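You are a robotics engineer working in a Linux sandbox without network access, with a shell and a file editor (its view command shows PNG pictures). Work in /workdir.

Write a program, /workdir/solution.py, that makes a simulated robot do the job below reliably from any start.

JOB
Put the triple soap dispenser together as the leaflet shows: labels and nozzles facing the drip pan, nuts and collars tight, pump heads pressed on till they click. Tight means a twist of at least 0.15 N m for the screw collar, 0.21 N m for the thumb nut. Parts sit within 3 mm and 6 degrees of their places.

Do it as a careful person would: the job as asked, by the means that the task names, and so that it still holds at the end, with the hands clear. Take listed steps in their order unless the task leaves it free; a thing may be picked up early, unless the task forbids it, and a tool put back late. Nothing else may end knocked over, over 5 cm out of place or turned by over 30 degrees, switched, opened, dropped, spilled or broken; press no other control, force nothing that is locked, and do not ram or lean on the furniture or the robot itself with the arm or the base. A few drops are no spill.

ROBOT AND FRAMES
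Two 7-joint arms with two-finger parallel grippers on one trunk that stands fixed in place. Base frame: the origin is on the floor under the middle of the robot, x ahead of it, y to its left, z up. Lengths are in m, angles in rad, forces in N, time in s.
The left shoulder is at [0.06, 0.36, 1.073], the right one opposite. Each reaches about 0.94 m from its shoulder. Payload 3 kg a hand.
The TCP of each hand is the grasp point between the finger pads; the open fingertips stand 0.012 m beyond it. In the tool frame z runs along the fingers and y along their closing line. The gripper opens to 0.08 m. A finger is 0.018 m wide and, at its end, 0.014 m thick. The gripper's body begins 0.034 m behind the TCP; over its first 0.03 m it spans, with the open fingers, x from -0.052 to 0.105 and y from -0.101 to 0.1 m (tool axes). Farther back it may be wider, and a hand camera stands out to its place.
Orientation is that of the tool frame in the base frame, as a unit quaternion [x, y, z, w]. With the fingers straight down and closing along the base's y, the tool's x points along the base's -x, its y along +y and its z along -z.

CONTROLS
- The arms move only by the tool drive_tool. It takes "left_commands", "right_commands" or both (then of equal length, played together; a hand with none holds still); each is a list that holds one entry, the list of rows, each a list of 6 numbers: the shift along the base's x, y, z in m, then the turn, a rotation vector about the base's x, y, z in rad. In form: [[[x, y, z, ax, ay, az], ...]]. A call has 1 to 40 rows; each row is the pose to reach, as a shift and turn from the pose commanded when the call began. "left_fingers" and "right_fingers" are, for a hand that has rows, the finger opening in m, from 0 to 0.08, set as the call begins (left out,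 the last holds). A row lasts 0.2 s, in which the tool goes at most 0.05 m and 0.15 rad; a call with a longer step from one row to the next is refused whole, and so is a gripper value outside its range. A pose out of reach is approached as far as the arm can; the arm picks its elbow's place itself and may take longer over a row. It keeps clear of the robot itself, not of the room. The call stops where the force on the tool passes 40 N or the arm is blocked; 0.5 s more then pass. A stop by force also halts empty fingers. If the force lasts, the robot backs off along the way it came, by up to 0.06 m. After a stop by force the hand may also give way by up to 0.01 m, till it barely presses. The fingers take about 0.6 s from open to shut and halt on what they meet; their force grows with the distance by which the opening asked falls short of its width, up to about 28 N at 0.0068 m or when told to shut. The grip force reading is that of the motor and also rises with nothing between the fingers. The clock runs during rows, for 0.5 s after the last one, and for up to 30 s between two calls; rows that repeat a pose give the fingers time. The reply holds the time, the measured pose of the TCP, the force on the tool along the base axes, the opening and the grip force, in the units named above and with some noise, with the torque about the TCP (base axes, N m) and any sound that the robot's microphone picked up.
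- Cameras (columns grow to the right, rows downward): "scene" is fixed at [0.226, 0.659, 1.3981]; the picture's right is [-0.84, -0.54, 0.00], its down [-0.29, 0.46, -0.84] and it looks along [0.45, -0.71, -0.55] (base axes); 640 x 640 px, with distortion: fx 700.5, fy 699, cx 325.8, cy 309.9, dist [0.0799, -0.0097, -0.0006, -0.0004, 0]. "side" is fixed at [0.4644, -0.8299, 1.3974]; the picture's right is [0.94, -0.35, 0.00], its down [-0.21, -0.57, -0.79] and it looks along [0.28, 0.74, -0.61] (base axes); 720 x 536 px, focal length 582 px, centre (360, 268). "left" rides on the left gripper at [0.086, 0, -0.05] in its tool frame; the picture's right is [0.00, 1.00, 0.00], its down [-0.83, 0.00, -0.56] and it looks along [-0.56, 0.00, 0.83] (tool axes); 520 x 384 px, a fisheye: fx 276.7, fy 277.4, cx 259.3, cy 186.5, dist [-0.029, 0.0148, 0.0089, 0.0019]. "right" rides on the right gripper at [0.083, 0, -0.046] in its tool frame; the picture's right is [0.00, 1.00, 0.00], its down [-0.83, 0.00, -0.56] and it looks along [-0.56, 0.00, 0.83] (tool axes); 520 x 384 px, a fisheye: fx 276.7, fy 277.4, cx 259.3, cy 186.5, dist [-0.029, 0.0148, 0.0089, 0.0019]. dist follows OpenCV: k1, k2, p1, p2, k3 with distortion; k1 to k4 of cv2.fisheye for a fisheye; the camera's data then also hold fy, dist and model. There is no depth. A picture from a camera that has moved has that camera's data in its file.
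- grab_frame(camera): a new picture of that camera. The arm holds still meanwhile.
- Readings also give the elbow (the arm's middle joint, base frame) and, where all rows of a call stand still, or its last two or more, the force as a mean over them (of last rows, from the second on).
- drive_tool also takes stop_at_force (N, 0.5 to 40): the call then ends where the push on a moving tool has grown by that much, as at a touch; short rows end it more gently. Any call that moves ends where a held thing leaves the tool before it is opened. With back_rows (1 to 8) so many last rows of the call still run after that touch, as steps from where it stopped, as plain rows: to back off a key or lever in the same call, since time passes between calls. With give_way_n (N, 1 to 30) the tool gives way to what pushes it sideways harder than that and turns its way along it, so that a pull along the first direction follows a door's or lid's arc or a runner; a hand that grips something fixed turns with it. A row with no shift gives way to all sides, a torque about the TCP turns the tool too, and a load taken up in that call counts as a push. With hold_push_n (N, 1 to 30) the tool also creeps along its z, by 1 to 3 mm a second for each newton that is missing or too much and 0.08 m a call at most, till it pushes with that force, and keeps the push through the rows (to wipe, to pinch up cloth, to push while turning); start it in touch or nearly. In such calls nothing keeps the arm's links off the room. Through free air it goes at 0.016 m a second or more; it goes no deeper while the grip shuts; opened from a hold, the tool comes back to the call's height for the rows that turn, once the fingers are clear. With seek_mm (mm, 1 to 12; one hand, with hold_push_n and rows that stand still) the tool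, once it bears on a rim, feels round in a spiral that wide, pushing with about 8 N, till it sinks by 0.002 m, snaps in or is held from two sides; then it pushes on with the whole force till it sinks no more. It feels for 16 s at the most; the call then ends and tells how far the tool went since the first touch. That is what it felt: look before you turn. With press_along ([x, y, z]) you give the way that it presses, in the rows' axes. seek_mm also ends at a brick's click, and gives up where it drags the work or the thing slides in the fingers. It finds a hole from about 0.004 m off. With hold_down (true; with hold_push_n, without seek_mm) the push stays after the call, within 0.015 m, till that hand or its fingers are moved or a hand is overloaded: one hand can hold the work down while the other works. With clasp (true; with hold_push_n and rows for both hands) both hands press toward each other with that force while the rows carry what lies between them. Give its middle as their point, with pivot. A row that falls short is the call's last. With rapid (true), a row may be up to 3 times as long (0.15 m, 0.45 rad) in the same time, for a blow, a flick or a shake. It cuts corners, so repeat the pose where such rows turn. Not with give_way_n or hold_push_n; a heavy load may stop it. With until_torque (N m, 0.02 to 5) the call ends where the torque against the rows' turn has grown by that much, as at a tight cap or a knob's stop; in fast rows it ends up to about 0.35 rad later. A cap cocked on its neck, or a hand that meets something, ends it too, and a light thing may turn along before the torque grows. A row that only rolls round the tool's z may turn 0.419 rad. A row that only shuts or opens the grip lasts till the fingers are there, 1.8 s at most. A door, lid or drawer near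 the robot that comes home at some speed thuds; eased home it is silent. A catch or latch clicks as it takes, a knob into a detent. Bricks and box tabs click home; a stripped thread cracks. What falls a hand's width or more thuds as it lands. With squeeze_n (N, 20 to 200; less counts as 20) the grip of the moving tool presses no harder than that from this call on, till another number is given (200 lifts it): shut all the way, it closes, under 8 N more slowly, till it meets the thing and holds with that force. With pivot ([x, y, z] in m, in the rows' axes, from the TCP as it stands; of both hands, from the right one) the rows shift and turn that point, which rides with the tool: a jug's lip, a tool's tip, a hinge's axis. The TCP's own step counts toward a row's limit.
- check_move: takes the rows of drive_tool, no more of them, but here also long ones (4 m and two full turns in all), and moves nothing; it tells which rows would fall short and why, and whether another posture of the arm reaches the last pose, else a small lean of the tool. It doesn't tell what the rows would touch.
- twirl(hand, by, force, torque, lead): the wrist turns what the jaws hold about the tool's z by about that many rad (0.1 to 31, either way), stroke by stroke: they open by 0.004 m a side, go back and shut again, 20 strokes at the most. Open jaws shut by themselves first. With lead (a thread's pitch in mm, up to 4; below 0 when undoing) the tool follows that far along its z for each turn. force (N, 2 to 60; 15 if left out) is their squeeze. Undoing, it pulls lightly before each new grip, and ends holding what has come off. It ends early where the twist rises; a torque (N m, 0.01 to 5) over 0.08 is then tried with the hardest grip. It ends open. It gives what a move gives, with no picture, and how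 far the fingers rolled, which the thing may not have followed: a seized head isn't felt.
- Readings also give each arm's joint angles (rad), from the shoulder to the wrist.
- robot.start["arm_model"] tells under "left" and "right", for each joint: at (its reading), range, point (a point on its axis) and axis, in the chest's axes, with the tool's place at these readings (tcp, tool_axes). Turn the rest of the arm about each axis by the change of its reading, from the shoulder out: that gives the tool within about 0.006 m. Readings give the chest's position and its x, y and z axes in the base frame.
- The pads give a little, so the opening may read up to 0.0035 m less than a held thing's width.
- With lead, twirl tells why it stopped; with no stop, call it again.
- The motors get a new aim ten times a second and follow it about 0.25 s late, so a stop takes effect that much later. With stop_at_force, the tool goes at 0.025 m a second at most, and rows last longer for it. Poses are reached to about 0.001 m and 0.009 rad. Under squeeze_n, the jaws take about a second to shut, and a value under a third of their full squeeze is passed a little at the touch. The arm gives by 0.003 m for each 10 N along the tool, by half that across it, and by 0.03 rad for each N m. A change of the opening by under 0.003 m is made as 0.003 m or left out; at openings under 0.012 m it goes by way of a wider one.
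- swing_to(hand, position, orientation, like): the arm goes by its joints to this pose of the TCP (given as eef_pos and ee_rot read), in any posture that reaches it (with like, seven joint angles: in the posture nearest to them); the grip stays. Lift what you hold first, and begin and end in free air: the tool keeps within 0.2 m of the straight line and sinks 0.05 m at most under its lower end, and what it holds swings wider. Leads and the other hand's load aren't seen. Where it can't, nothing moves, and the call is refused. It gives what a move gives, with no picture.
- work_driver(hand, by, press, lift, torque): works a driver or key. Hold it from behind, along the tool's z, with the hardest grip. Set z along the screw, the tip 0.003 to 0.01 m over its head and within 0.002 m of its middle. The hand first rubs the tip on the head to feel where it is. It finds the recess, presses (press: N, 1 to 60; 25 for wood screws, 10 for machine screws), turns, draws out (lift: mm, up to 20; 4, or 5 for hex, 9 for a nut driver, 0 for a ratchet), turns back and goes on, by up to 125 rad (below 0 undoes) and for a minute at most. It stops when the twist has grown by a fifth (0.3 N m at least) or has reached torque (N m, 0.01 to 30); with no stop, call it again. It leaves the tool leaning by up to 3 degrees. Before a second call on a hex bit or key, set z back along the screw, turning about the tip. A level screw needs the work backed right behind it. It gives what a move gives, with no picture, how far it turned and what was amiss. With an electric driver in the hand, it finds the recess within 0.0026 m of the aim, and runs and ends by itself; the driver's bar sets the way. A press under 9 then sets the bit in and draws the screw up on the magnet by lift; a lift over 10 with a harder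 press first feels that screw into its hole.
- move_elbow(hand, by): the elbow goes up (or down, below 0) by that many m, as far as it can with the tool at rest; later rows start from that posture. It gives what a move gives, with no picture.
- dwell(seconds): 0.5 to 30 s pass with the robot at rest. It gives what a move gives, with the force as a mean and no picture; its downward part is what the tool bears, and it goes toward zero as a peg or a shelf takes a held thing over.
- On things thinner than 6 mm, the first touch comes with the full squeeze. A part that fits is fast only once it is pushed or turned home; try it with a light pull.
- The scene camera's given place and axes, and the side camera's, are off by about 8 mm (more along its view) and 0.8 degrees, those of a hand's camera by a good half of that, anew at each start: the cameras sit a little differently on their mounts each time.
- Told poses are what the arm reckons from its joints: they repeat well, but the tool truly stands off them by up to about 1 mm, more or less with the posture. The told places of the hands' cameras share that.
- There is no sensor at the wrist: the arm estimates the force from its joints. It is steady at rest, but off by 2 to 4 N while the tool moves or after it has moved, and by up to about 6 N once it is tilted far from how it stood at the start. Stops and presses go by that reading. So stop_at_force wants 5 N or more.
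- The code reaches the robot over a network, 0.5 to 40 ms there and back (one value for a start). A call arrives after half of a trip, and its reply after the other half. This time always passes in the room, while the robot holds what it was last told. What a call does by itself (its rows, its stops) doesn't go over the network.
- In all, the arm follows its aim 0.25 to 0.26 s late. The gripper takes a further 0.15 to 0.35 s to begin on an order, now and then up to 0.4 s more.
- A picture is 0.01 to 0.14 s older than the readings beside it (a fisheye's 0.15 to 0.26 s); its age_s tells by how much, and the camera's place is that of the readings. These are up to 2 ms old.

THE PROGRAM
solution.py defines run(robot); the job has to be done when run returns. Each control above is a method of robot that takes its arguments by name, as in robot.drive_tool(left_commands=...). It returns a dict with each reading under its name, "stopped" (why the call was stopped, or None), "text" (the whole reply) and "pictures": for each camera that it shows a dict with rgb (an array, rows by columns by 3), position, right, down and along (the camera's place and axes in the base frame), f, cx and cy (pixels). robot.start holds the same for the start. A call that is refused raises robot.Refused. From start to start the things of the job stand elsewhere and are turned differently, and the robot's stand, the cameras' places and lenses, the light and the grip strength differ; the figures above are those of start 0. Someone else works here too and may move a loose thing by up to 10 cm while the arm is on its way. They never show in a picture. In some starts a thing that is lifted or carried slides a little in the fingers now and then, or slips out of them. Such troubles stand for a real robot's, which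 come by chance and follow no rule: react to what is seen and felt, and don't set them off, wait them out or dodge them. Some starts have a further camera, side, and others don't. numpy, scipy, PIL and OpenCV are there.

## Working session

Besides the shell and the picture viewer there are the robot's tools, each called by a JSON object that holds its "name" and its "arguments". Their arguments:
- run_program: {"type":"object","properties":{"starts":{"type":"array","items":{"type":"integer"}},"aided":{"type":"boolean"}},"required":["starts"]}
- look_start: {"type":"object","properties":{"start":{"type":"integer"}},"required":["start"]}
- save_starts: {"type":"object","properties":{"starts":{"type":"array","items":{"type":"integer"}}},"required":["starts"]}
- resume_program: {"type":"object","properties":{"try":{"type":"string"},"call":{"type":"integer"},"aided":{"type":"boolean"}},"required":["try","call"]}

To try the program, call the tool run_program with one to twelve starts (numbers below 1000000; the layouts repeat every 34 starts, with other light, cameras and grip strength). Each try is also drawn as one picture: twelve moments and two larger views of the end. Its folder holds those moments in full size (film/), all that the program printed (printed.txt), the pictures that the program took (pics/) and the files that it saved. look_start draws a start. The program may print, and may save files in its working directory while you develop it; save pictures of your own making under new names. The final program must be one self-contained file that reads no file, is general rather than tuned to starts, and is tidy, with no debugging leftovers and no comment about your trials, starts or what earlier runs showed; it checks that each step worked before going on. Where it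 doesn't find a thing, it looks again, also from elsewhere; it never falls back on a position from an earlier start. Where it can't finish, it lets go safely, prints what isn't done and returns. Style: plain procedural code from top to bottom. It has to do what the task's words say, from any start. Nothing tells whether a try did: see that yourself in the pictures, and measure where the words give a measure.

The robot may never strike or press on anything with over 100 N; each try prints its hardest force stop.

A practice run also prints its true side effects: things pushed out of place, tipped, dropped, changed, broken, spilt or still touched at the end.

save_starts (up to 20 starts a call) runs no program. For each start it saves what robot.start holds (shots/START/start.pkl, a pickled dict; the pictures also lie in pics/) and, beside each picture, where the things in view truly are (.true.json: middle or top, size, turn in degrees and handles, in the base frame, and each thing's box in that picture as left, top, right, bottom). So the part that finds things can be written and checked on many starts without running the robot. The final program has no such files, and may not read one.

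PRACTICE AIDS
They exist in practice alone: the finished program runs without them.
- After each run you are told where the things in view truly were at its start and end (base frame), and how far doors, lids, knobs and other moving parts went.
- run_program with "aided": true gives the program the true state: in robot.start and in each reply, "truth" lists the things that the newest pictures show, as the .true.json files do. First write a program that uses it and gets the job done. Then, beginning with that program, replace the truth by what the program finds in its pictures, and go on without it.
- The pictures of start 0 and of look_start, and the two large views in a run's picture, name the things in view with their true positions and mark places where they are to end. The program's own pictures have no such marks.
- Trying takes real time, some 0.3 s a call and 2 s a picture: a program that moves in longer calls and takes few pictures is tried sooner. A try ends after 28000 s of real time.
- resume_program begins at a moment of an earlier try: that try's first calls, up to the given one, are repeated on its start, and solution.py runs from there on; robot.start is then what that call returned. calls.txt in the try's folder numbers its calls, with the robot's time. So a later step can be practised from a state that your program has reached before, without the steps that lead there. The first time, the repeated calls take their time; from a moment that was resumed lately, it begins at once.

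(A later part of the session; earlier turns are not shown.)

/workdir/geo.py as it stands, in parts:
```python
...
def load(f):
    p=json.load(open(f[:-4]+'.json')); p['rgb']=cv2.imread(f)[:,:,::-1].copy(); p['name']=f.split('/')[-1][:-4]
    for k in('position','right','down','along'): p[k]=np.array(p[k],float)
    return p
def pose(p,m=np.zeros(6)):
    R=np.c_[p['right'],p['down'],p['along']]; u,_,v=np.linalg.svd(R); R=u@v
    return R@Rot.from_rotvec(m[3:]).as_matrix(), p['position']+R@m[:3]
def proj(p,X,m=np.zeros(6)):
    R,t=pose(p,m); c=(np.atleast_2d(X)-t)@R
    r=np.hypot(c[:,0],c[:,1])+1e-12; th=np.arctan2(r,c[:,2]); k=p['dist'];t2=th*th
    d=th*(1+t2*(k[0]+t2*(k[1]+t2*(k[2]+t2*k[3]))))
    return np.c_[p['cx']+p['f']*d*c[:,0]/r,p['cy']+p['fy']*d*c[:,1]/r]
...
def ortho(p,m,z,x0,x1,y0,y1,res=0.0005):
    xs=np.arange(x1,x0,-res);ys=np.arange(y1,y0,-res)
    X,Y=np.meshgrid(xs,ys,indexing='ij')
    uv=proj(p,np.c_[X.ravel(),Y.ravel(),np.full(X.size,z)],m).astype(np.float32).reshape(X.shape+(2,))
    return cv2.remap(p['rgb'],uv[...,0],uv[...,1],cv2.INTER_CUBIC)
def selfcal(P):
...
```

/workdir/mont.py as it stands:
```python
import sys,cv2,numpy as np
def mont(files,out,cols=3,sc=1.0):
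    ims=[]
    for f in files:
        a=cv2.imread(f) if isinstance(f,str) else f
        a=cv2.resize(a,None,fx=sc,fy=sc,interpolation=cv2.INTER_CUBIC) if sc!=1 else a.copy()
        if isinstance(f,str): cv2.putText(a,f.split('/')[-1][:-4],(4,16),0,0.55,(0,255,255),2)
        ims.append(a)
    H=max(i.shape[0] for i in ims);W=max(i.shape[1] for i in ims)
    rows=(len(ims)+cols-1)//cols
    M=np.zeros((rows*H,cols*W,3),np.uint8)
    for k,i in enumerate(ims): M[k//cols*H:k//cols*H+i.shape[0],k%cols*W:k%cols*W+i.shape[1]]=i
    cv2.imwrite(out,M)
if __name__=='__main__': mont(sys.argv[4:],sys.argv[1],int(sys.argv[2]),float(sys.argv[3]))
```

{"name": "run_program", "arguments": {"starts": [1]}}

```text
start 1: the program ran to its end; ended at 104 s after 99 calls; force stops 0; side effects: none; picture: runs/004_start1/film.png
truly, at the start (base frame, m): shampoo flask middle [0.834, 0.21, 0.807], turned -37.0 degrees; dip tube pump middle [0.654, -0.223, 0.818], turned -90.0 degrees; conditioner flask middle [0.635, 0.225, 0.807], turned -96.0 degrees; dip tube pump middle [0.72, -0.223, 0.818], turned -90.0 degrees; body wash flask middle [0.719, 0.2, 0.807], turned 150.0 degrees; dip tube pump middle [0.786, -0.223, 0.818], turned -90.0 degrees; lock bar middle [0.848, 0.0, 0.764], turned -90.0 degrees; drip pan middle [0.605, 0.1, 0.758], turned -90.0 degrees; drip grate middle [0.605, -0.114, 0.773], turned -90.0 degrees; screw collar middle [0.677, 0.342, 0.757], turned -131.0 degrees; pump head middle [0.63, -0.29, 0.759], turned -90.0 degrees; screw collar middle [0.761, 0.294, 0.757], turned -27.0 degrees; pump head middle [0.72, -0.29, 0.759], turned -90.0 degrees; screw collar middle [0.824, 0.336, 0.757], turned -29.0 degrees; pump head middle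 [0.822, -0.289, 0.759], turned -15.0 degrees; thumb nut middle [0.689, -0.336, 0.757], turned 31.0 degrees
truly, at the end (base frame, m): shampoo flask middle [0.834, 0.21, 0.807], turned -37.0 degrees; dip tube pump middle [0.654, -0.223, 0.818], turned -90.0 degrees; conditioner flask middle [0.635, 0.225, 0.807], turned -96.0 degrees; dip tube pump middle [0.72, -0.223, 0.818], turned -90.0 degrees; body wash flask middle [0.719, 0.2, 0.807], turned 150.0 degrees; dip tube pump middle [0.786, -0.223, 0.818], turned -90.0 degrees; lock bar middle [0.848, 0.0, 0.764], turned -90.0 degrees; drip pan middle [0.605, 0.1, 0.758], turned -90.0 degrees; drip grate middle [0.605, -0.114, 0.773], turned -90.0 degrees; screw collar middle [0.677, 0.342, 0.757], turned -131.0 degrees; pump head middle [0.63, -0.29, 0.759], turned -90.0 degrees; screw collar middle [0.761, 0.294, 0.757], turned -27.0 degrees; pump head middle [0.72, -0.29, 0.759], turned -90.0 degrees; screw collar middle [0.824, 0.336, 0.757], turned -29.0 degrees; pump head middle [0.822, -0.289, 0.759], turned -15.0 degrees; thumb nut middle [0.689, -0.336, 0.757], turned 31.0 degrees
. -4.  1.] [-0.8, -0.5, -1.3] -1.792
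l [0.72 0.09 0.95] [0.2 0.  0. ] [-0.1  0.4 -0.2] [-0.2  0.4 -0.3] [-8.  2.  1.] [-8.  2. -3.] [0.5, 0.6, -1.2] -0.497
l [0.7  0.04 0.94] [0.4 0.1 0.1] [ 0.2 -0.1  0. ] [ 0.2 -0.2  0. ] [-3.  5.  3.] [-3.  5. -3.] [-1.5, 1.1, 0.2] 0.988
l [0.72 0.06 0.95] [-0.2  0.3  0.1] [-0.2  0.3  0.1] [-0.2  0.3  0.1] [ 0.  0. 11.] [0. 0. 8.] [-1.3, 0.6, -0.8] 1.614
l [0.72 0.12 0.92] [ 0.1 -0.1 -0.2] [ 0.3 -0.3 -0.4] [ 0.3 -0.3 -0.3] [ 2. -2. -6.] [ 2. -2. -4.] [-0.4, 1.2, 0.9] 0.401
l [0.45 0.45 1.05] [-0.6 -0.4  0. ] [-0.4 -0.4  0.5] [-0.4 -0.4  0.5] [-6. -2.  2.] [-2.  0.  2.] [-0.8, 0.5, -1.3] -0.183
r [ 0.7  -0.    0.96] [-0.2 -0.3  0.8] [-0.3  0.2  0.1] [-0.3  0.2  0.2] [-2.  0. -2.] [0. 0. 0.] [-0.9, -0.1, -0.3] 0.574
r [ 0.72 -0.04  0.95] [-1.1 -0.8  0.3] [-1.2 -0.9 -0.1] [-1.1 -0.9 -0.1] [ 0. -4.  0.] [ 0. -4.  0.] [-0.9, -1.8, 2.3] 0.454
r [ 0.62 -0.    0.95] [1.  0.3 0.2] [1.3 0.5 0.1] [1.3 0.5 0.1] [-2. -1.  2.] [-2.  3.  2.] [-1.9, -1.1, -1.4] 0.843
r [ 0.72 -0.    0.95] [0.3 0.8 0.8] [ 0.   0.7 -0.1] [ 0.   0.8 -0.1] [6. 2. 1.] [ 4.  2. -3.] [-0.5, -0.9, 0.3] -0.201
r [ 0.73 -0.02  0.95] [-0.2 -0.9  0. ] [-0.3 -0.4  0.2] [-0.3 -0.4  0.2] [-1.  1.  4.] [-1.  1.  1.] [-0.6, 0.6, 0.1] -0.962
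r [ 0.73 -0.06  0.95] [0.7 0.  0.2] [ 0.3  0.1 -0.3] [ 0.4  0.1 -0.3] [-0. -1.  4.] [-3. -1.  4.] [-0.9, -1.1, 0.1] -0.913
r [ 0.72 -0.09  0.95] [-0.4  0.1  0.3] [-0.1 -0.3  0.1] [-0.1 -0.3  0.2] [-1.  3. -1.] [-2.  1. -6.] [-0.2, -0.5, 0.5] -1.813
r [ 0.72 -0.09  0.95] [ 0.3 -0.3  0.3] [ 0.2 -0.2  0.2] [ 0.2 -0.2  0.2] [ 1. -2.  2.] [-1. -3.  6.] [0.3, 0.4, 0.4] -0.517
r [ 0.7  -0.04  0.94] [ 0.   0.2 -0.5] [-0.1  0.2 -0.5] [-0.1  0.2 -0.6] [-1. -4. -3.] [-1. -4. -3.] [-1.3, -0.8, 0.3] 0.988
r [ 0.72 -0.06  0.95] [-0.1  0.8  0.8] [0.  0.5 0.6] [0.  0.5 0.6] [ 3.  5. -1.] [2. 3. 5.] [-1.2, 0.1, 0.8] 1.595
r [ 0.72 -0.12  0.92] [-0.4 -0.6 -0.2] [-0.2 -0.5 -0.1] [-0.2 -0.5 -0.1] [-2.  2.  0.] [-2.  2. -4.] [-0.7, 0.2, 1.5] 0.4
r [ 0.45 -0.45  1.05] [-0.6  0.1  0. ] [-0.5  0.1  0. ] [-0.5  0.1  0. ] [ 2. -8. -2.] [ 2. -6. -2.] [-0.7, -0.4, 0.4] -0.176
{'stopped': None, 'text': 'taken', 'taken': ''}
{'position': array([ 0.3627, -0.4496,  1.1001]), 'right': array([ 1.1e-03,  1.0e+00, -1.0e-04]), 'down': array([ 8.242e-01, -8.000e-04,  5.663e-01]), 'along': array([ 5.663e-01, -6.000e-04, -8.242e-01]), 'f': 276.7, 'cx': 259.3, 'cy': 186.5, 'fy': 277.4, 'dist': array([-0.029 ,  0.0148,  0.0089,  0.0019]), 'model': 'fisheye', 'age_s': 0.203}
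```

```bash
cd /workdir && python3 - <<'E'
from geo import *
from mont import mont
for h in('left','right'):
    P=[load(f) for f in sorted(glob.glob(f'runs/004_start1/pics/*{h}.png'))][1:-1]
    m=selfcal(P); np.save(f'v/m004{h}.npy',m)
    if h=='left': mont([p['rgb'][:,:,::-1] for p in P],'v/a.png',4,0.9)
E
```

```text
6986 0.24254836028895194 1.1291451969872768 [-0.0022 -0.0009  0.0103 -0.0008  0.0043 -0.0051]
7773 0.2614848998466617 0.7018716590468558 [-0.0014 -0.0014 -0.0006 -0.0077  0.0035  0.0031]
```

View /workdir/v/a.png

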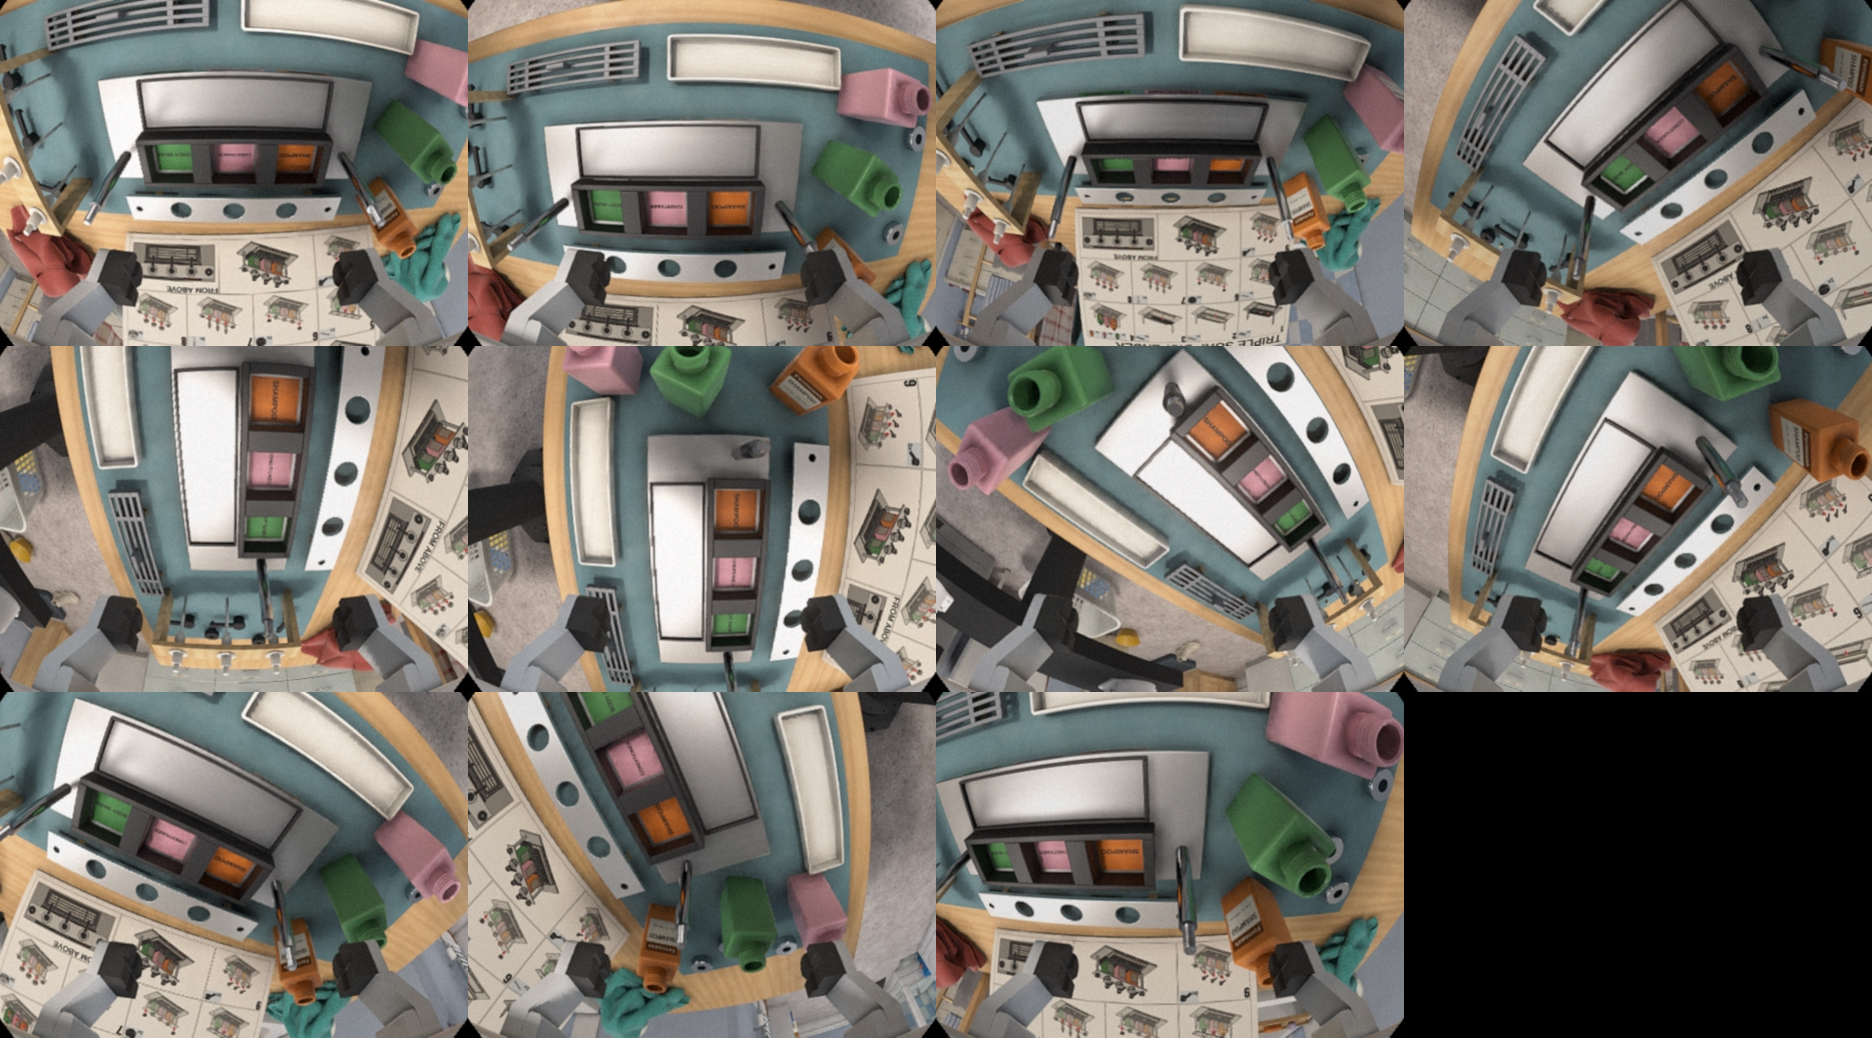

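```bash
cd /workdir && cat >> geo.py <<'E'
def grid(img,x1,y1,res,step=0.01):
    img=np.ascontiguousarray(img)
    for i in range(0,img.shape[0]):
        x=x1-i*res
        if abs(x/step-round(x/step))<res/step/2: cv2.line(img,(0,i),(14,i),(255,255,0),1);cv2.putText(img,f'{x*1000:.0f}',(15,i+4),0,0.38,(255,255,0),1)
    for j in range(0,img.shape[1]):
        y=y1-j*res
        if abs(y/step-round(y/step))<res/step/2: cv2.line(img,(j,0),(j,14),(255,255,0),1);cv2.putText(img,f'{y*1000:.0f}',(j-10,26),0,0.35,(255,255,0),1)
    return img
E
python3 - <<'E'
from geo import *
from mont import mont
PP=[]
for h in('left','right'):
    m=np.load(f'v/m004{h}.npy')
    PP+=[(load(f),m) for f in sorted(glob.glob(f'runs/004_start1/pics/*{h}.png'))[1:-1]]
o=[]
for z in(0.755,0.781):
    I=np.median([ortho(p,m,z,0.66,0.88,-0.01,0.17,0.0002) for p,m in PP],0).astype(np.uint8)
    o.append(grid(I,0.88,0.17,0.0002)[:,:,::-1])
mont(o,'v/a.png',2)
E
```

```text
(no output)
```

View /workdir/v/a.png

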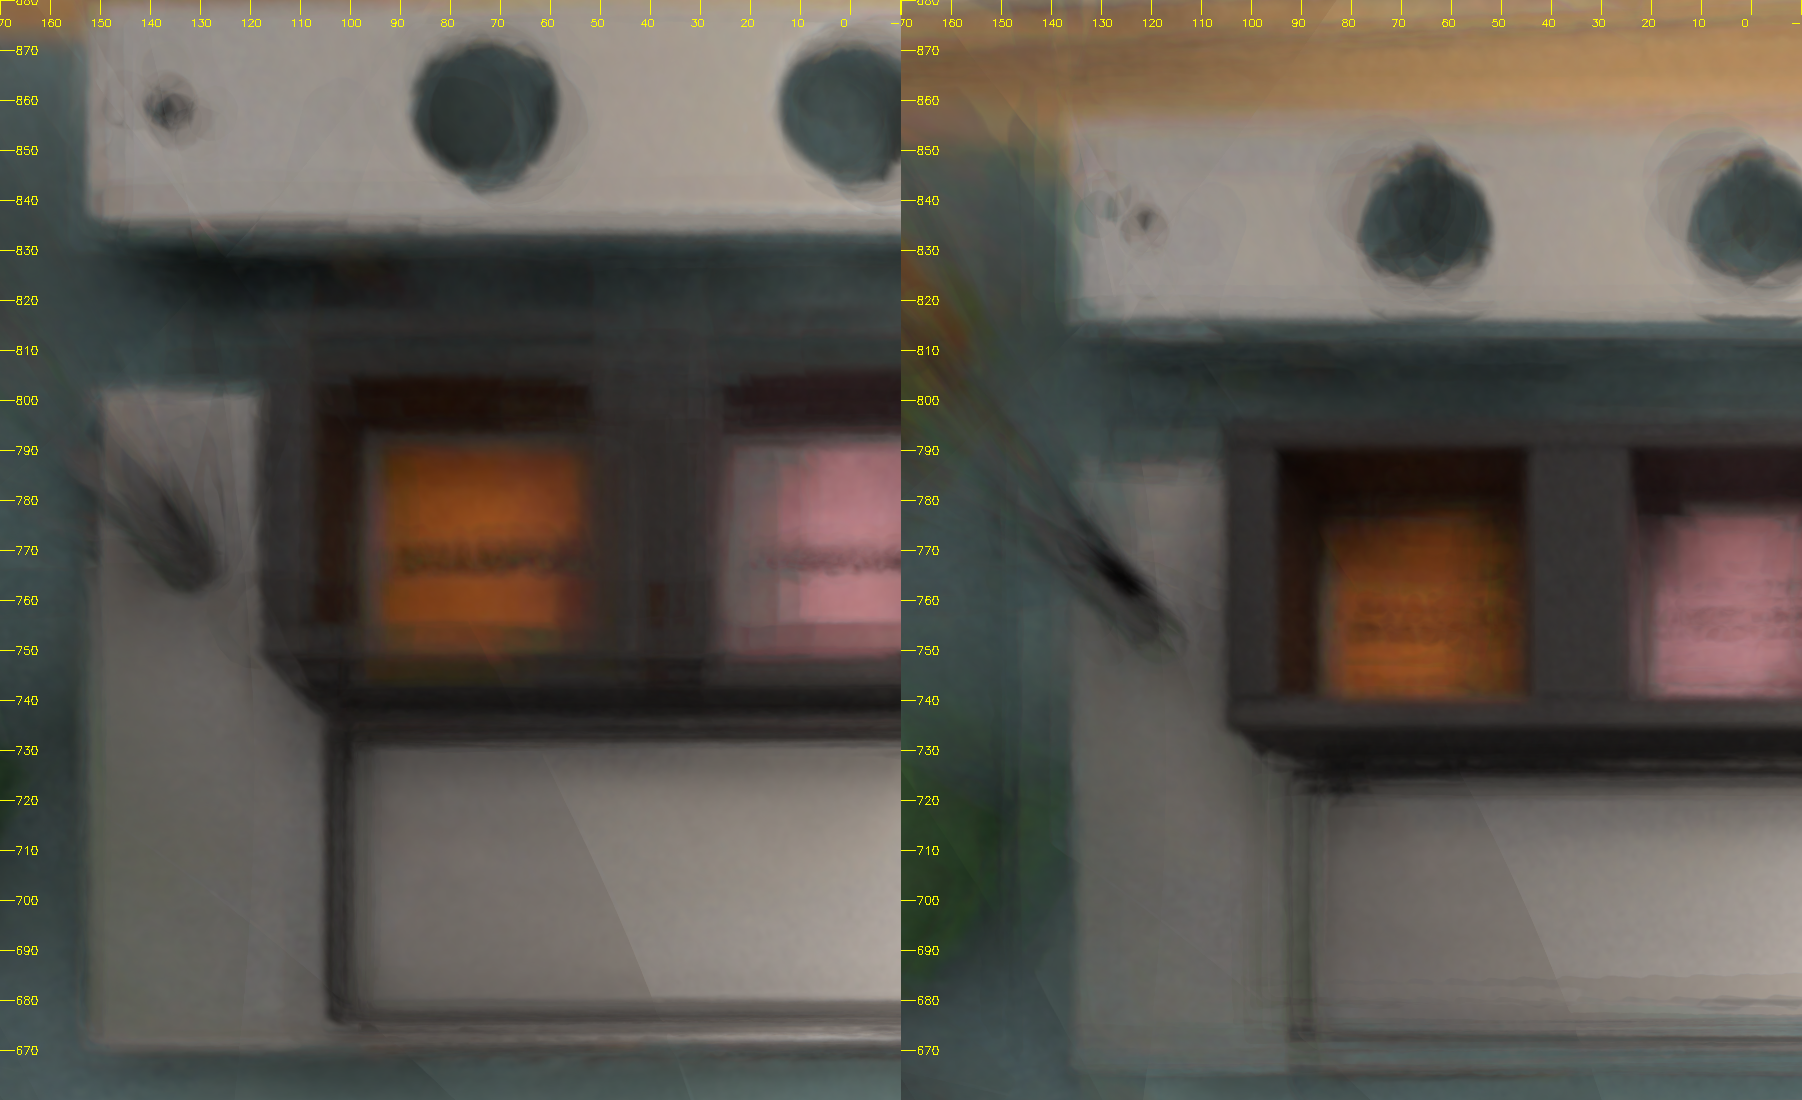

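```bash
cd /workdir && cat >> geo.py <<'E'
def seg(a,b,n=None,trim=0.1):
    a=np.array(a,float);b=np.array(b,float)
    t=np.linspace(trim,1-trim,n or 10)[:,None]
    return np.c_[a+(b-a)*t,np.tile((b-a)/np.linalg.norm(b-a),(len(t),1))]
def rect(x0,x1,y0,y1,z,n=10):
    c=[(x0,y0,z),(x1,y0,z),(x1,y1,z),(x0,y1,z)]
    return np.vstack([seg(c[i],c[(i+1)%4],n) for i in range(4)])
def circ(x,y,z,r,n=24):
    a=np.arange(n)*2*np.pi/n
    return np.c_[x+r*np.cos(a),y+r*np.sin(a),np.full(n,z),-np.sin(a),np.cos(a),0*a]
def cyl(p,m,x,y,z0,z1,r,n=8):
    t=pose(p,m)[1];d=t[:2]-[x,y];L=np.linalg.norm(d);a=np.arctan2(d[1],d[0]);b=np.arccos(min(r/L,1))
    return np.vstack([seg((x+r*np.cos(a+s*b),y+r*np.sin(a+s*b),z0),(x+r*np.cos(a+s*b),y+r*np.sin(a+s*b),z1),n) for s in(1,-1)])
def find(p,m,E,reach):
    if 'f32' not in p: p['f32']=cv2.GaussianBlur(p['rgb'].astype(np.float32),(0,0),0.6)
    uv=proj(p,E[:,:3],m);t=proj(p,E[:,:3]+1e-4*E[:,3:6],m)-uv;t/=np.linalg.norm(t,axis=1)[:,None]+1e-12;n=np.c_[-t[:,1],t[:,0]]
    s=np.arange(-reach-1,reach+1.01,0.25);pr=0
    for k in(-1,0,1):
        q=(uv[:,None]+s[None,:,None]*n[:,None]+k*t[:,None]).astype(np.float32)
        pr=pr+cv2.remap(p['f32'],q[...,0],q[...,1],cv2.INTER_CUBIC)/3
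    g=np.linalg.norm(pr[:,4:]-pr[:,:-4],axis=2);s=s[2:-2]
    i=np.argmax(g[:,1:-1],1)+1;r=np.arange(len(i));a,b,c=g[r,i-1],g[r,i],g[r,i+1]
    ok=(b>=a)&(b>=c)&(b>3)&(uv[:,0]>4)&(uv[:,0]<515)&(uv[:,1]>4)&(uv[:,1]<380)&~((uv[:,1]>265)&(abs(uv[:,0]-260)>75))
    o=s[i]+0.25*0.5*(a-c)/np.minimum(a-2*b+c,-1e-6)
    return uv+o[:,None]*n,n,ok
def fit(PP,model,x,reaches=(3,2,1.5,1.5),verbose=True):
    x=np.array(x,float)
    for reach in reaches:
        T=[find(p,m,model(x,p,m),reach) for p,m in PP]
        def res(x): return np.concatenate([(((proj(p,model(x,p,m)[:,:3],m)-t)*n).sum(1))[ok] for (p,m),(t,n,ok) in zip(PP,T)])
        r=least_squares(res,x,loss='cauchy',f_scale=0.4,x_scale=0.001);x=r.x
    if verbose: print(np.round(x*1000,2),'n',len(r.fun),'med',np.median(abs(r.fun)).round(2))
    return x
def draw(p,m,E,sc=3,box=None):
    a=cv2.resize(p['rgb'][:,:,::-1],None,fx=sc,fy=sc,interpolation=cv2.INTER_CUBIC)
    uv=(proj(p,E[:,:3],m)+0.5)*sc-0.5
    for q in uv: cv2.circle(a,(int(round(q[0])),int(round(q[1]))),1,(0,0,255),-1)
    if box:
        c=uv.mean(0).astype(int);a=cv2.getRectSubPix(a,(box,box),(float(c[0]),float(c[1])))
    return a
E
python3 - <<'E'
from geo import *
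from mont import mont
for h in('left','right'):
    m=np.load(f'v/m004{h}.npy')
    PP=[(load(f),m) for f in sorted(glob.glob(f'runs/004_start1/pics/*{h}.png'))[1:-1]]
    print(h,'pocket cx cy z half pitch')
    fit(PP,lambda x,p,m:np.vstack([rect(x[0]-x[3],x[0]+x[3],x[1]+k*x[4]-x[3],x[1]+k*x[4]+x[3],x[2]) for k in(-1,0,1)]),[.765,0,.781,.025,.07])
    print('block');fit(PP,lambda x,p,m:rect(*x,n=20),[.735,.795,-.105,.105,.781])
    print('plate');fit(PP,lambda x,p,m:rect(*x,n=20),[.67,.80,-.15,.15,.757])
    print('rim in');fit(PP,lambda x,p,m:rect(*x,n=20),[.679,.729,-.096,.096,.760])
    print('rim out');fit(PP,lambda x,p,m:rect(*x,n=20),[.675,.733,-.102,.102,.760])
    print('bar');fit(PP,lambda x,p,m:rect(*x,n=20),[.826,.87,-.145,.145,.767])
    print('bar holes');fit(PP,lambda x,p,m:np.vstack([circ(x[0],x[1]+k*x[4],x[2],x[3]) for k in(-1,0,1)]),[.848,0,.767,.015,.07])
    print('bar small holes');fit(PP,lambda x,p,m:np.vstack([circ(x[0],x[1]+k*x[4],x[2],x[3]) for k in(-1,1)]),[.848,0,.767,.004,.13])
    print('pan');fit(PP,lambda x,p,m:rect(*x,n=20),[.5805,.6295,.005,.195,.767])
    for k in(-1,1):
        print('post');fit(PP,lambda x,p,m:cyl(p,m,x[0],x[1],.77,.84,x[2]),[.765,.13*k,.006])
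    if h=='right':
        o=[]
        for i,k in((0,-1),(2,-1),(2,1),(4,1),(9,1),(10,-1)):
            p=PP[i][0];o.append(draw(p,m,np.array([[.765,.13*k,z] for z in np.arange(.83,.891,.01)]),6,500))
mont(o,'v/a.png',3)
E
```

```text
left pocket cx cy z half pitch
[765.27  -0.83 782.82  25.06  69.99] n 1260 med 0.23
block
[ 734.19  795.97 -104.95  103.85  783.16] n 808 med 0.25
plate
[ 671.14  800.59 -149.92  148.76  760.49] n 686 med 0.23
rim in
[677.36 729.29 -97.08  95.58 762.87] n 830 med 0.17
rim out
[674.33 729.2  -96.83 100.01 763.22] n 825 med 0.21
bar
[ 826.07  870.47 -146.26  144.64  766.76] n 713 med 0.14
bar holes
[ 8.4836e+02 -6.2000e-01  7.6689e+02  1.4140e+01  7.0010e+01] n 744 med 0.17
bar small holes
[ 8.4829e+02 -7.2000e-01  7.6704e+02  4.0500e+00  1.3006e+02] n 402 med 0.18
pan
[580.77 629.91   3.94 193.84 766.92] n 668 med 0.13
post
[ 763.69 -128.25    4.78] n 140 med 0.68
post
[765.22 129.65   6.11] n 131 med 0.44
right pocket cx cy z half pitch
[ 7.6459e+02 -5.8000e-01  7.8272e+02  2.4990e+01  7.0050e+01] n 1268 med 0.24
block
[ 733.84  795.54 -105.12  104.38  782.44] n 803 med 0.2
plate
[ 670.18  801.61 -149.47  149.24  760.17] n 697 med 0.24
rim in
[676.83 728.35 -96.62  95.47 763.07] n 843 med 0.22
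rim out
[ 676.76  728.14 -101.09  101.02  764.86] n 851 med 0.25
bar
[ 825.25  869.26 -145.52  144.4   767.  ] n 731 med 0.13
bar holes
[ 8.4747e+02 -4.7000e-01  7.6683e+02  1.4170e+01  6.9990e+01] n 744 med 0.13
bar small holes
[ 8.4751e+02 -5.7000e-01  7.6691e+02  4.1500e+00  1.2995e+02] n 429 med 0.15
pan
[579.93 629.22   4.43 194.56 766.74] n 563 med 0.14
post
[ 764.25 -130.22    6.2 ] n 153 med 0.26
post
[762.79 128.73   5.39] n 143 med 0.39
```

View /workdir/v/a.png

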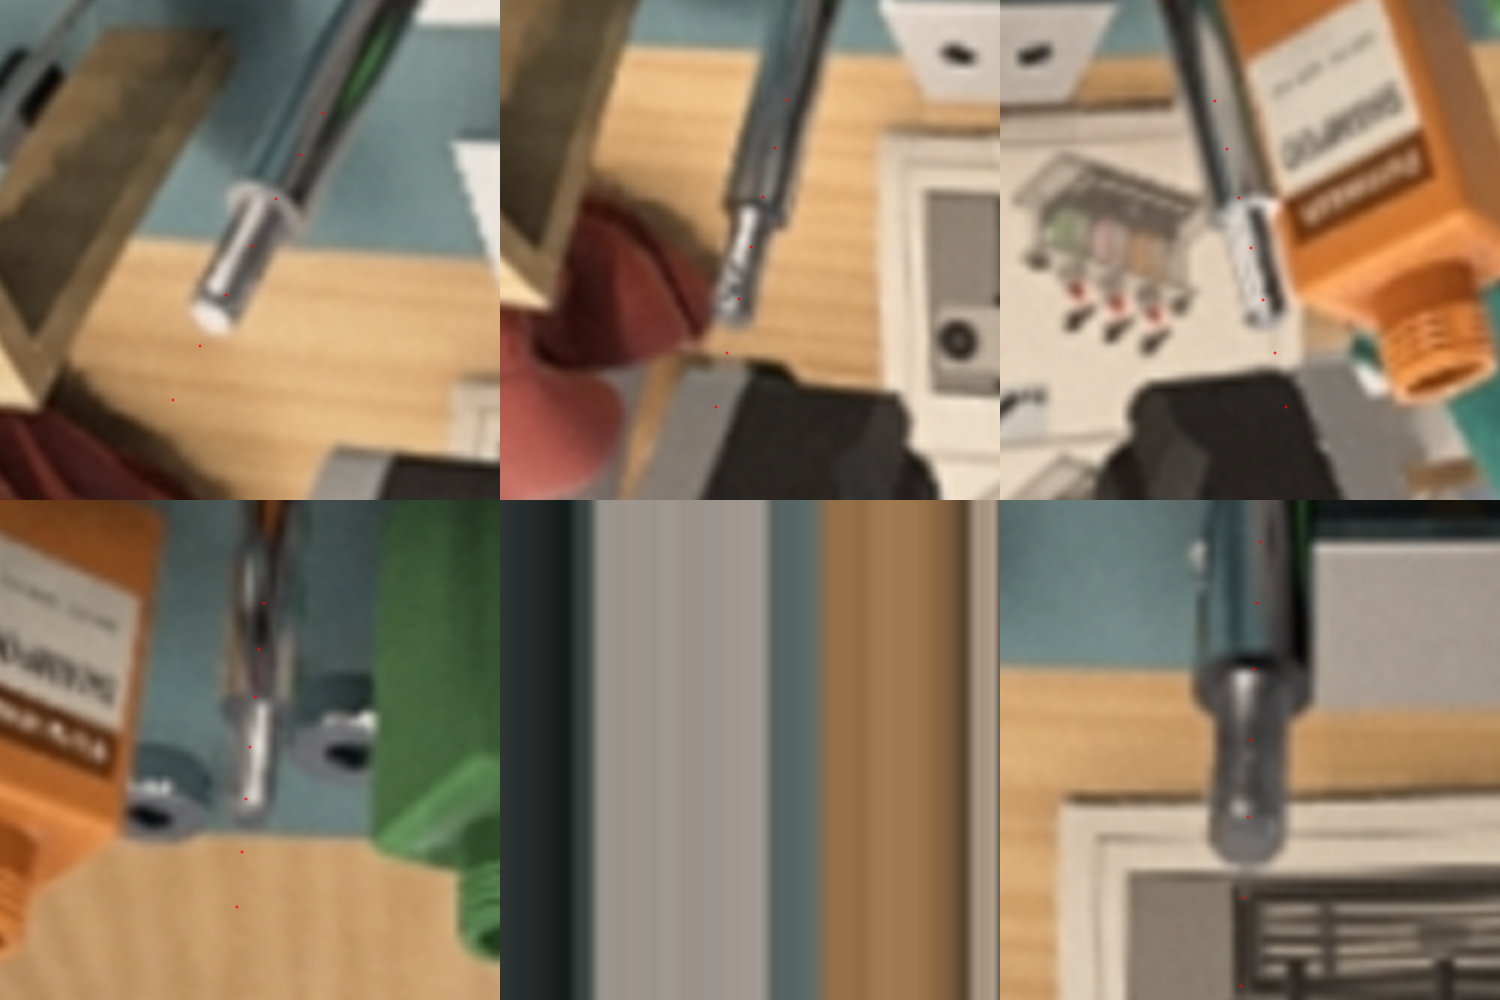

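```bash
cd /workdir
cat > lib0.py <<'E'
import numpy as np
from scipy.spatial.transform import Rotation as Rot
S={}
SH={'left':np.array([.06,.36,1.073]),'right':np.array([.06,-.36,1.073])}
def Rz(a): return Rot.from_euler('z',a).as_matrix()
def tool(yaw=0,lean=0,roll=0):
    return Rz(yaw)@Rot.from_euler('y',-lean).as_matrix()@Rot.from_euler('x',roll).as_matrix()@np.diag([-1.,1,-1])
def keep(r):
    S.update({k:v for k,v in r.items() if k!='pictures'}); return r
def pose(h): return np.array(S[h+'_eef_pos']),Rot.from_quat(S[h+'_ee_rot']).as_matrix()
def twist(h,p,R):
    v=R.T@(SH[h]-p); a=np.arctan2(v[1],v[0])
    s=1 if h=='left' else -1
    return s*((s*a+3.93)%(2*np.pi)-3.93)
def path(h,p0,R0,p,R,step=.045,turn=.14):
    z0,z1=R0[:,2],R[:,2]; ax=np.cross(z0,z1); sw=ax/(np.linalg.norm(ax)+1e-12)*np.arctan2(np.linalg.norm(ax),z0@z1)
    D=(Rot.from_rotvec(sw).as_matrix()@R0).T@R; a=np.arctan2(D[1,0],D[0,0])
    want=twist(h,p0,R0)-twist(h,p,R); a+=2*np.pi*round((want-a)/(2*np.pi))
    n=int(max(1,np.ceil(np.linalg.norm(p-p0)/step),np.ceil(np.hypot(a,np.linalg.norm(sw))/turn)))
    return [(p0+(p-p0)*t,Rot.from_rotvec(sw*t).as_matrix()@R0@Rz(a*t)) for t in np.arange(1,n+1)/n]
def rows(poses,p0,R0): return [[float(x) for x in np.r_[p-p0,Rot.from_matrix(R@R0.T).as_rotvec()]] for p,R in poses]
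def go(h,p=None,R=None,fingers=None,step=.045,turn=.14,say=False,**k):
    p0,R0=pose(h); p=p0 if p is None else np.array(p,float); R=R0 if R is None else R
    P=path(h,p0,R0,p,R,step,turn)
    if fingers is not None: k[h+'_fingers']=fingers
    for i in range(0,len(P),20):
        r=keep(S['robot'].drive_tool(**{h+'_commands':[rows(P[i:i+20],p0,R0)]},**k)); p0,R0=P[i:i+20][-1]
        if r['stopped']: break
    q,Q=pose(h)
    if say or r['stopped'] or np.linalg.norm(q-p)>.003: print(h[0],'to',p.round(4),'err',((q-p)*1e3).round(1),(Rot.from_matrix(Q@R.T).as_rotvec()*1e3).round(0),'F',S[h+'_ft_force'],'w',S[h+'_width'],r['stopped'],extra(r))
    return r
def extra(r):
    return [l for l in r['text'].split('\n') if not l.startswith(('left_','right_','chest','t:','left joints','right joints'))]
def rel(h,d,**k): return go(h,pose(h)[0]+np.array(d),**k)
def rest(t=.5): return keep(S['robot'].dwell(seconds=t))
def exact(h,p,R,n=3,**k):
    go(h,p,R,**k)
    for i in range(n):
        rest(); q,Q=pose(h)
        if np.linalg.norm(q-p)<.0003 and np.linalg.norm(Rot.from_matrix(Q@R.T).as_rotvec())<.006: break
        go(h,p,R)
    q,Q=pose(h); print(h[0],'exact',i,((q-p)*1e3).round(1),(Rot.from_matrix(Q@R.T).as_rotvec()*1e3).round(0))
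def grip(h,w,**k):
    r=keep(S['robot'].drive_tool(**{h+'_commands':[[[0.]*6]],h+'_fingers':w},**k)); rest()
    print(h[0],'grip',w,'->',S[h+'_width'],S[h+'_grip_force'],'F',S[h+'_ft_force'],r['stopped'],extra(r))
def look(h,wait=True):
    if wait: rest()
    return S['robot'].grab_frame(camera=h)['pictures'][h]
def truth(r,name):
    for t in r['truth']['things'] if isinstance(r['truth'],dict) else r['truth']:
        if name in t['name']: print('   ',t['name'],t['centre'],t['yaw'],t['tilt'])
def run(robot):
    S['robot']=robot; keep(robot.start); main(robot)
E
cat > e.py <<'E'
def main(robot):
    pi=np.pi
    go('right',[.5,-.12,1.05],tool(0))
    go('left',[.5,.22,1.0],tool(-pi/2,0.9)); look('left')
    go('right',[.5,-.12,1.05],tool(-pi/2)); look('left')
    go('right',[.5,-.12,1.05],tool(pi/2)); look('left')
    go('right',[.5,-.12,1.05],tool(0),fingers=0.0); look('left'); look('right')
    go('left',[.5,.35,1.05],tool(0))
    for p,y,t in [([.65,-.3,.97],0,0),([.56,-.223,.93],0,.5),([.72,-.30,.95],pi/2,0),([.72,-.33,.90],pi/2,.6),([.72,-.33,.95],pi/2,0),([.72,-.15,.95],-pi/2,.3),([.72,-.15,1.0],0,0),([.6,-.37,1.0],0,0),([.6,-.37,.83],0,0),([.66,-.38,.82],pi/2,0),([.72,-.38,.82],pi/2,0),([.72,-.42,.82],pi/2,0.5),([.72,-.38,.97],pi/2,0),([.6,-.1,.97],0,0),([.6,-.1,.86],0,0),([.54,-.1,.81],0,0.3),([.55,-.1,.9],pi/2,0),([.6,-.1,.97],pi,0),([.8,-.05,.95],pi,-.4),([.5,-.45,1.05],0,0)]:
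        go('right',p,tool(y,t),fingers=.08); look('right')
    for p,y,t in [([.66,.24,.95],0,0),([.53,.24,.9],0,.4),([.64,.33,.92],-pi/2,.3),([.68,.36,.92],0,0),([.66,.36,.83],0,0),([.68,.38,.82],-pi/2,0),([.68,.36,.95],0,0)]:
        go('left',p,tool(y,t)); look('left')
    p0,R0=pose('left')
    r=robot.check_move(left_commands=[rows([(np.array([.8,.1,.9]),tool(0)),(np.array([.85,.0,.76]),tool(0))],p0,R0)]); print(r)
    r=robot.check_move(left_commands=[rows([(np.array([.7,.1,.9]),tool(0))],p0,R0)]); print(r)
E
cat lib0.py e.py > solution.py
```

```text
(no output)
```

{"name": "run_program", "arguments": {"starts": [1], "aided": true}}

```text
start 1: the program ran to its end; ended at 117 s after 102 calls; force stops 0; side effects: none; picture: runs/005_start1/film.png
truly, at the start (base frame, m): shampoo flask middle [0.834, 0.21, 0.807], turned -37.0 degrees; dip tube pump middle [0.654, -0.223, 0.818], turned -90.0 degrees; conditioner flask middle [0.635, 0.225, 0.807], turned -96.0 degrees; dip tube pump middle [0.72, -0.223, 0.818], turned -90.0 degrees; body wash flask middle [0.719, 0.2, 0.807], turned 150.0 degrees; dip tube pump middle [0.786, -0.223, 0.818], turned -90.0 degrees; lock bar middle [0.848, 0.0, 0.764], turned -90.0 degrees; drip pan middle [0.605, 0.1, 0.758], turned -90.0 degrees; drip grate middle [0.605, -0.114, 0.773], turned -90.0 degrees; screw collar middle [0.677, 0.342, 0.757], turned -131.0 degrees; pump head middle [0.63, -0.29, 0.759], turned -90.0 degrees; screw collar middle [0.761, 0.294, 0.757], turned -27.0 degrees; pump head middle [0.72, -0.29, 0.759], turned -90.0 degrees; screw collar middle [0.824, 0.336, 0.757], turned -29.0 degrees; pump head middle [0.822, -0.289, 0.759], turned -15.0 degrees; thumb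 nut middle [0.689, -0.336, 0.757], turned 31.0 degrees
truly, at the end (base frame, m): shampoo flask middle [0.834, 0.21, 0.807], turned -37.0 degrees; dip tube pump middle [0.654, -0.223, 0.818], turned -90.0 degrees; conditioner flask middle [0.635, 0.225, 0.807], turned -96.0 degrees; dip tube pump middle [0.72, -0.223, 0.818], turned -90.0 degrees; body wash flask middle [0.719, 0.2, 0.807], turned 150.0 degrees; dip tube pump middle [0.786, -0.223, 0.818], turned -90.0 degrees; lock bar middle [0.848, 0.0, 0.764], turned -90.0 degrees; drip pan middle [0.605, 0.1, 0.758], turned -90.0 degrees; drip grate middle [0.605, -0.114, 0.773], turned -90.0 degrees; screw collar middle [0.677, 0.342, 0.757], turned -131.0 degrees; pump head middle [0.63, -0.29, 0.759], turned -90.0 degrees; screw collar middle [0.761, 0.294, 0.757], turned -27.0 degrees; pump head middle [0.72, -0.29, 0.759], turned -90.0 degrees; screw collar middle [0.824, 0.336, 0.757], turned -29.0 degrees; pump head middle [0.822, -0.289, 0.759], turned -15.0 degrees; thumb nut middle [0.641, -0.323, 0.757], turned 31.0 degrees
e': [0.028, 0.027, 0.017], 'yaw': 31.0, 'tilt': 0, 'foot_top_z': [0.749, 0.766]}], 'pictures': {}}
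{'stopped': None, 'text': 'every row is in reach', 'every row is in reach': '', 'truth': [{'name': 'shampoo flask', 'centre': [0.834, 0.21, 0.807], 'size': [0.048, 0.048, 0.116], 'yaw': -37.0, 'tilt': 0, 'foot_top_z': [0.749, 0.865]}, {'name': 'dip tube pump', 'centre': [0.654, -0.223, 0.818], 'size': [0.026, 0.025, 0.13], 'yaw': -90.0, 'tilt': 0, 'foot_top_z': [0.753, 0.883]}, {'name': 'conditioner flask', 'centre': [0.635, 0.225, 0.807], 'size': [0.048, 0.048, 0.116], 'yaw': -96.0, 'tilt': 0, 'foot_top_z': [0.749, 0.865]}, {'name': 'dip tube pump', 'centre': [0.72, -0.223, 0.818], 'size': [0.026, 0.025, 0.13], 'yaw': -90.0, 'tilt': 0, 'foot_top_z': [0.753, 0.883]}, {'name': 'body wash flask', 'centre': [0.719, 0.2, 0.807], 'size': [0.048, 0.048, 0.116], 'yaw': 150.0, 'tilt': 0, 'foot_top_z': [0.749, 0.865]}, {'name': 'dip tube pump', 'centre': [0.786, -0.223, 0.818], 'size': [0.026, 0.025, 0.13], 'yaw': -90.0, 'tilt': 0, 'foot_top_z': [0.753, 0.883]}, {'name': 'lock bar', 'centre': [0.848, 0.0, 0.764], 'size': [0.29, 0.044, 0.006], 'yaw': -90.0, 'tilt': 0, 'foot_top_z': [0.761, 0.767]}, {'name': 'drip pan', 'centre': [0.605, 0.1, 0.758], 'size': [0.19, 0.049, 0.018], 'yaw': -90.0, 'tilt': 0, 'foot_top_z': [0.749, 0.767]}, {'name': 'drip grate', 'centre': [0.605, -0.114, 0.773], 'size': [0.181, 0.04, 0.028], 'yaw': -90.0, 'tilt': 0, 'foot_top_z': [0.759, 0.787]}, {'name': 'screw collar', 'centre': [0.677, 0.342, 0.757], 'size': [0.036, 0.034, 0.017], 'yaw': -131.0, 'tilt': 0, 'foot_top_z': [0.749, 0.766]}, {'name': 'pump head', 'centre': [0.63, -0.29, 0.759], 'size': [0.024, 0.064, 0.02], 'yaw': -90.0, 'tilt': 0, 'foot_top_z': [0.749, 0.77]}, {'name': 'screw collar', 'centre': [0.761, 0.294, 0.757], 'size': [0.036, 0.034, 0.017], 'yaw': -27.0, 'tilt': 0, 'foot_top_z': [0.749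, 0.766]}, {'name': 'pump head', 'centre': [0.72, -0.29, 0.759], 'size': [0.024, 0.064, 0.02], 'yaw': -90.0, 'tilt': 0, 'foot_top_z': [0.749, 0.77]}, {'name': 'screw collar', 'centre': [0.824, 0.336, 0.757], 'size': [0.036, 0.034, 0.017], 'yaw': -29.0, 'tilt': 0, 'foot_top_z': [0.749, 0.766]}, {'name': 'pump head', 'centre': [0.822, -0.289, 0.759], 'size': [0.024, 0.064, 0.02], 'yaw': -15.0, 'tilt': 0, 'foot_top_z': [0.749, 0.77]}, {'name': 'thumb nut', 'centre': [0.641, -0.323, 0.757], 'size': [0.028, 0.027, 0.017], 'yaw': 31.0, 'tilt': 0, 'foot_top_z': [0.749, 0.766]}], 'pictures': {}}
```

```bash
cd /workdir && cut -c1-400 runs/005_start1/printed.txt; P=runs/005_start1/pics; L=($P/*left.png); R=($P/*right.png); python3 mont.py v/a.png 4 0.95 ${L[@]:1:4} ${R[@]:1:8}
```

```text
{'stopped': None, 'text': 'left hand would fall short: row 2 (row 2: the arm is stretched; short by 0.128 m and 0.0 rad; no clear posture reaches the last pose from here)', 'left hand would fall short': 'row 2 (row 2: the arm is stretched; short by 0.128 m and 0.0 rad; no clear posture reaches the last pose from here)', 'truth': [{'name': 'shampoo flask', 'centre': [0.834, 0.21, 0.807], 'size': [0
{'stopped': None, 'text': 'every row is in reach', 'every row is in reach': '', 'truth': [{'name': 'shampoo flask', 'centre': [0.834, 0.21, 0.807], 'size': [0.048, 0.048, 0.116], 'yaw': -37.0, 'tilt': 0, 'foot_top_z': [0.749, 0.865]}, {'name': 'dip tube pump', 'centre': [0.654, -0.223, 0.818], 'size': [0.026, 0.025, 0.13], 'yaw': -90.0, 'tilt': 0, 'foot_top_z': [0.753, 0.883]}, {'name': 'condition
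```

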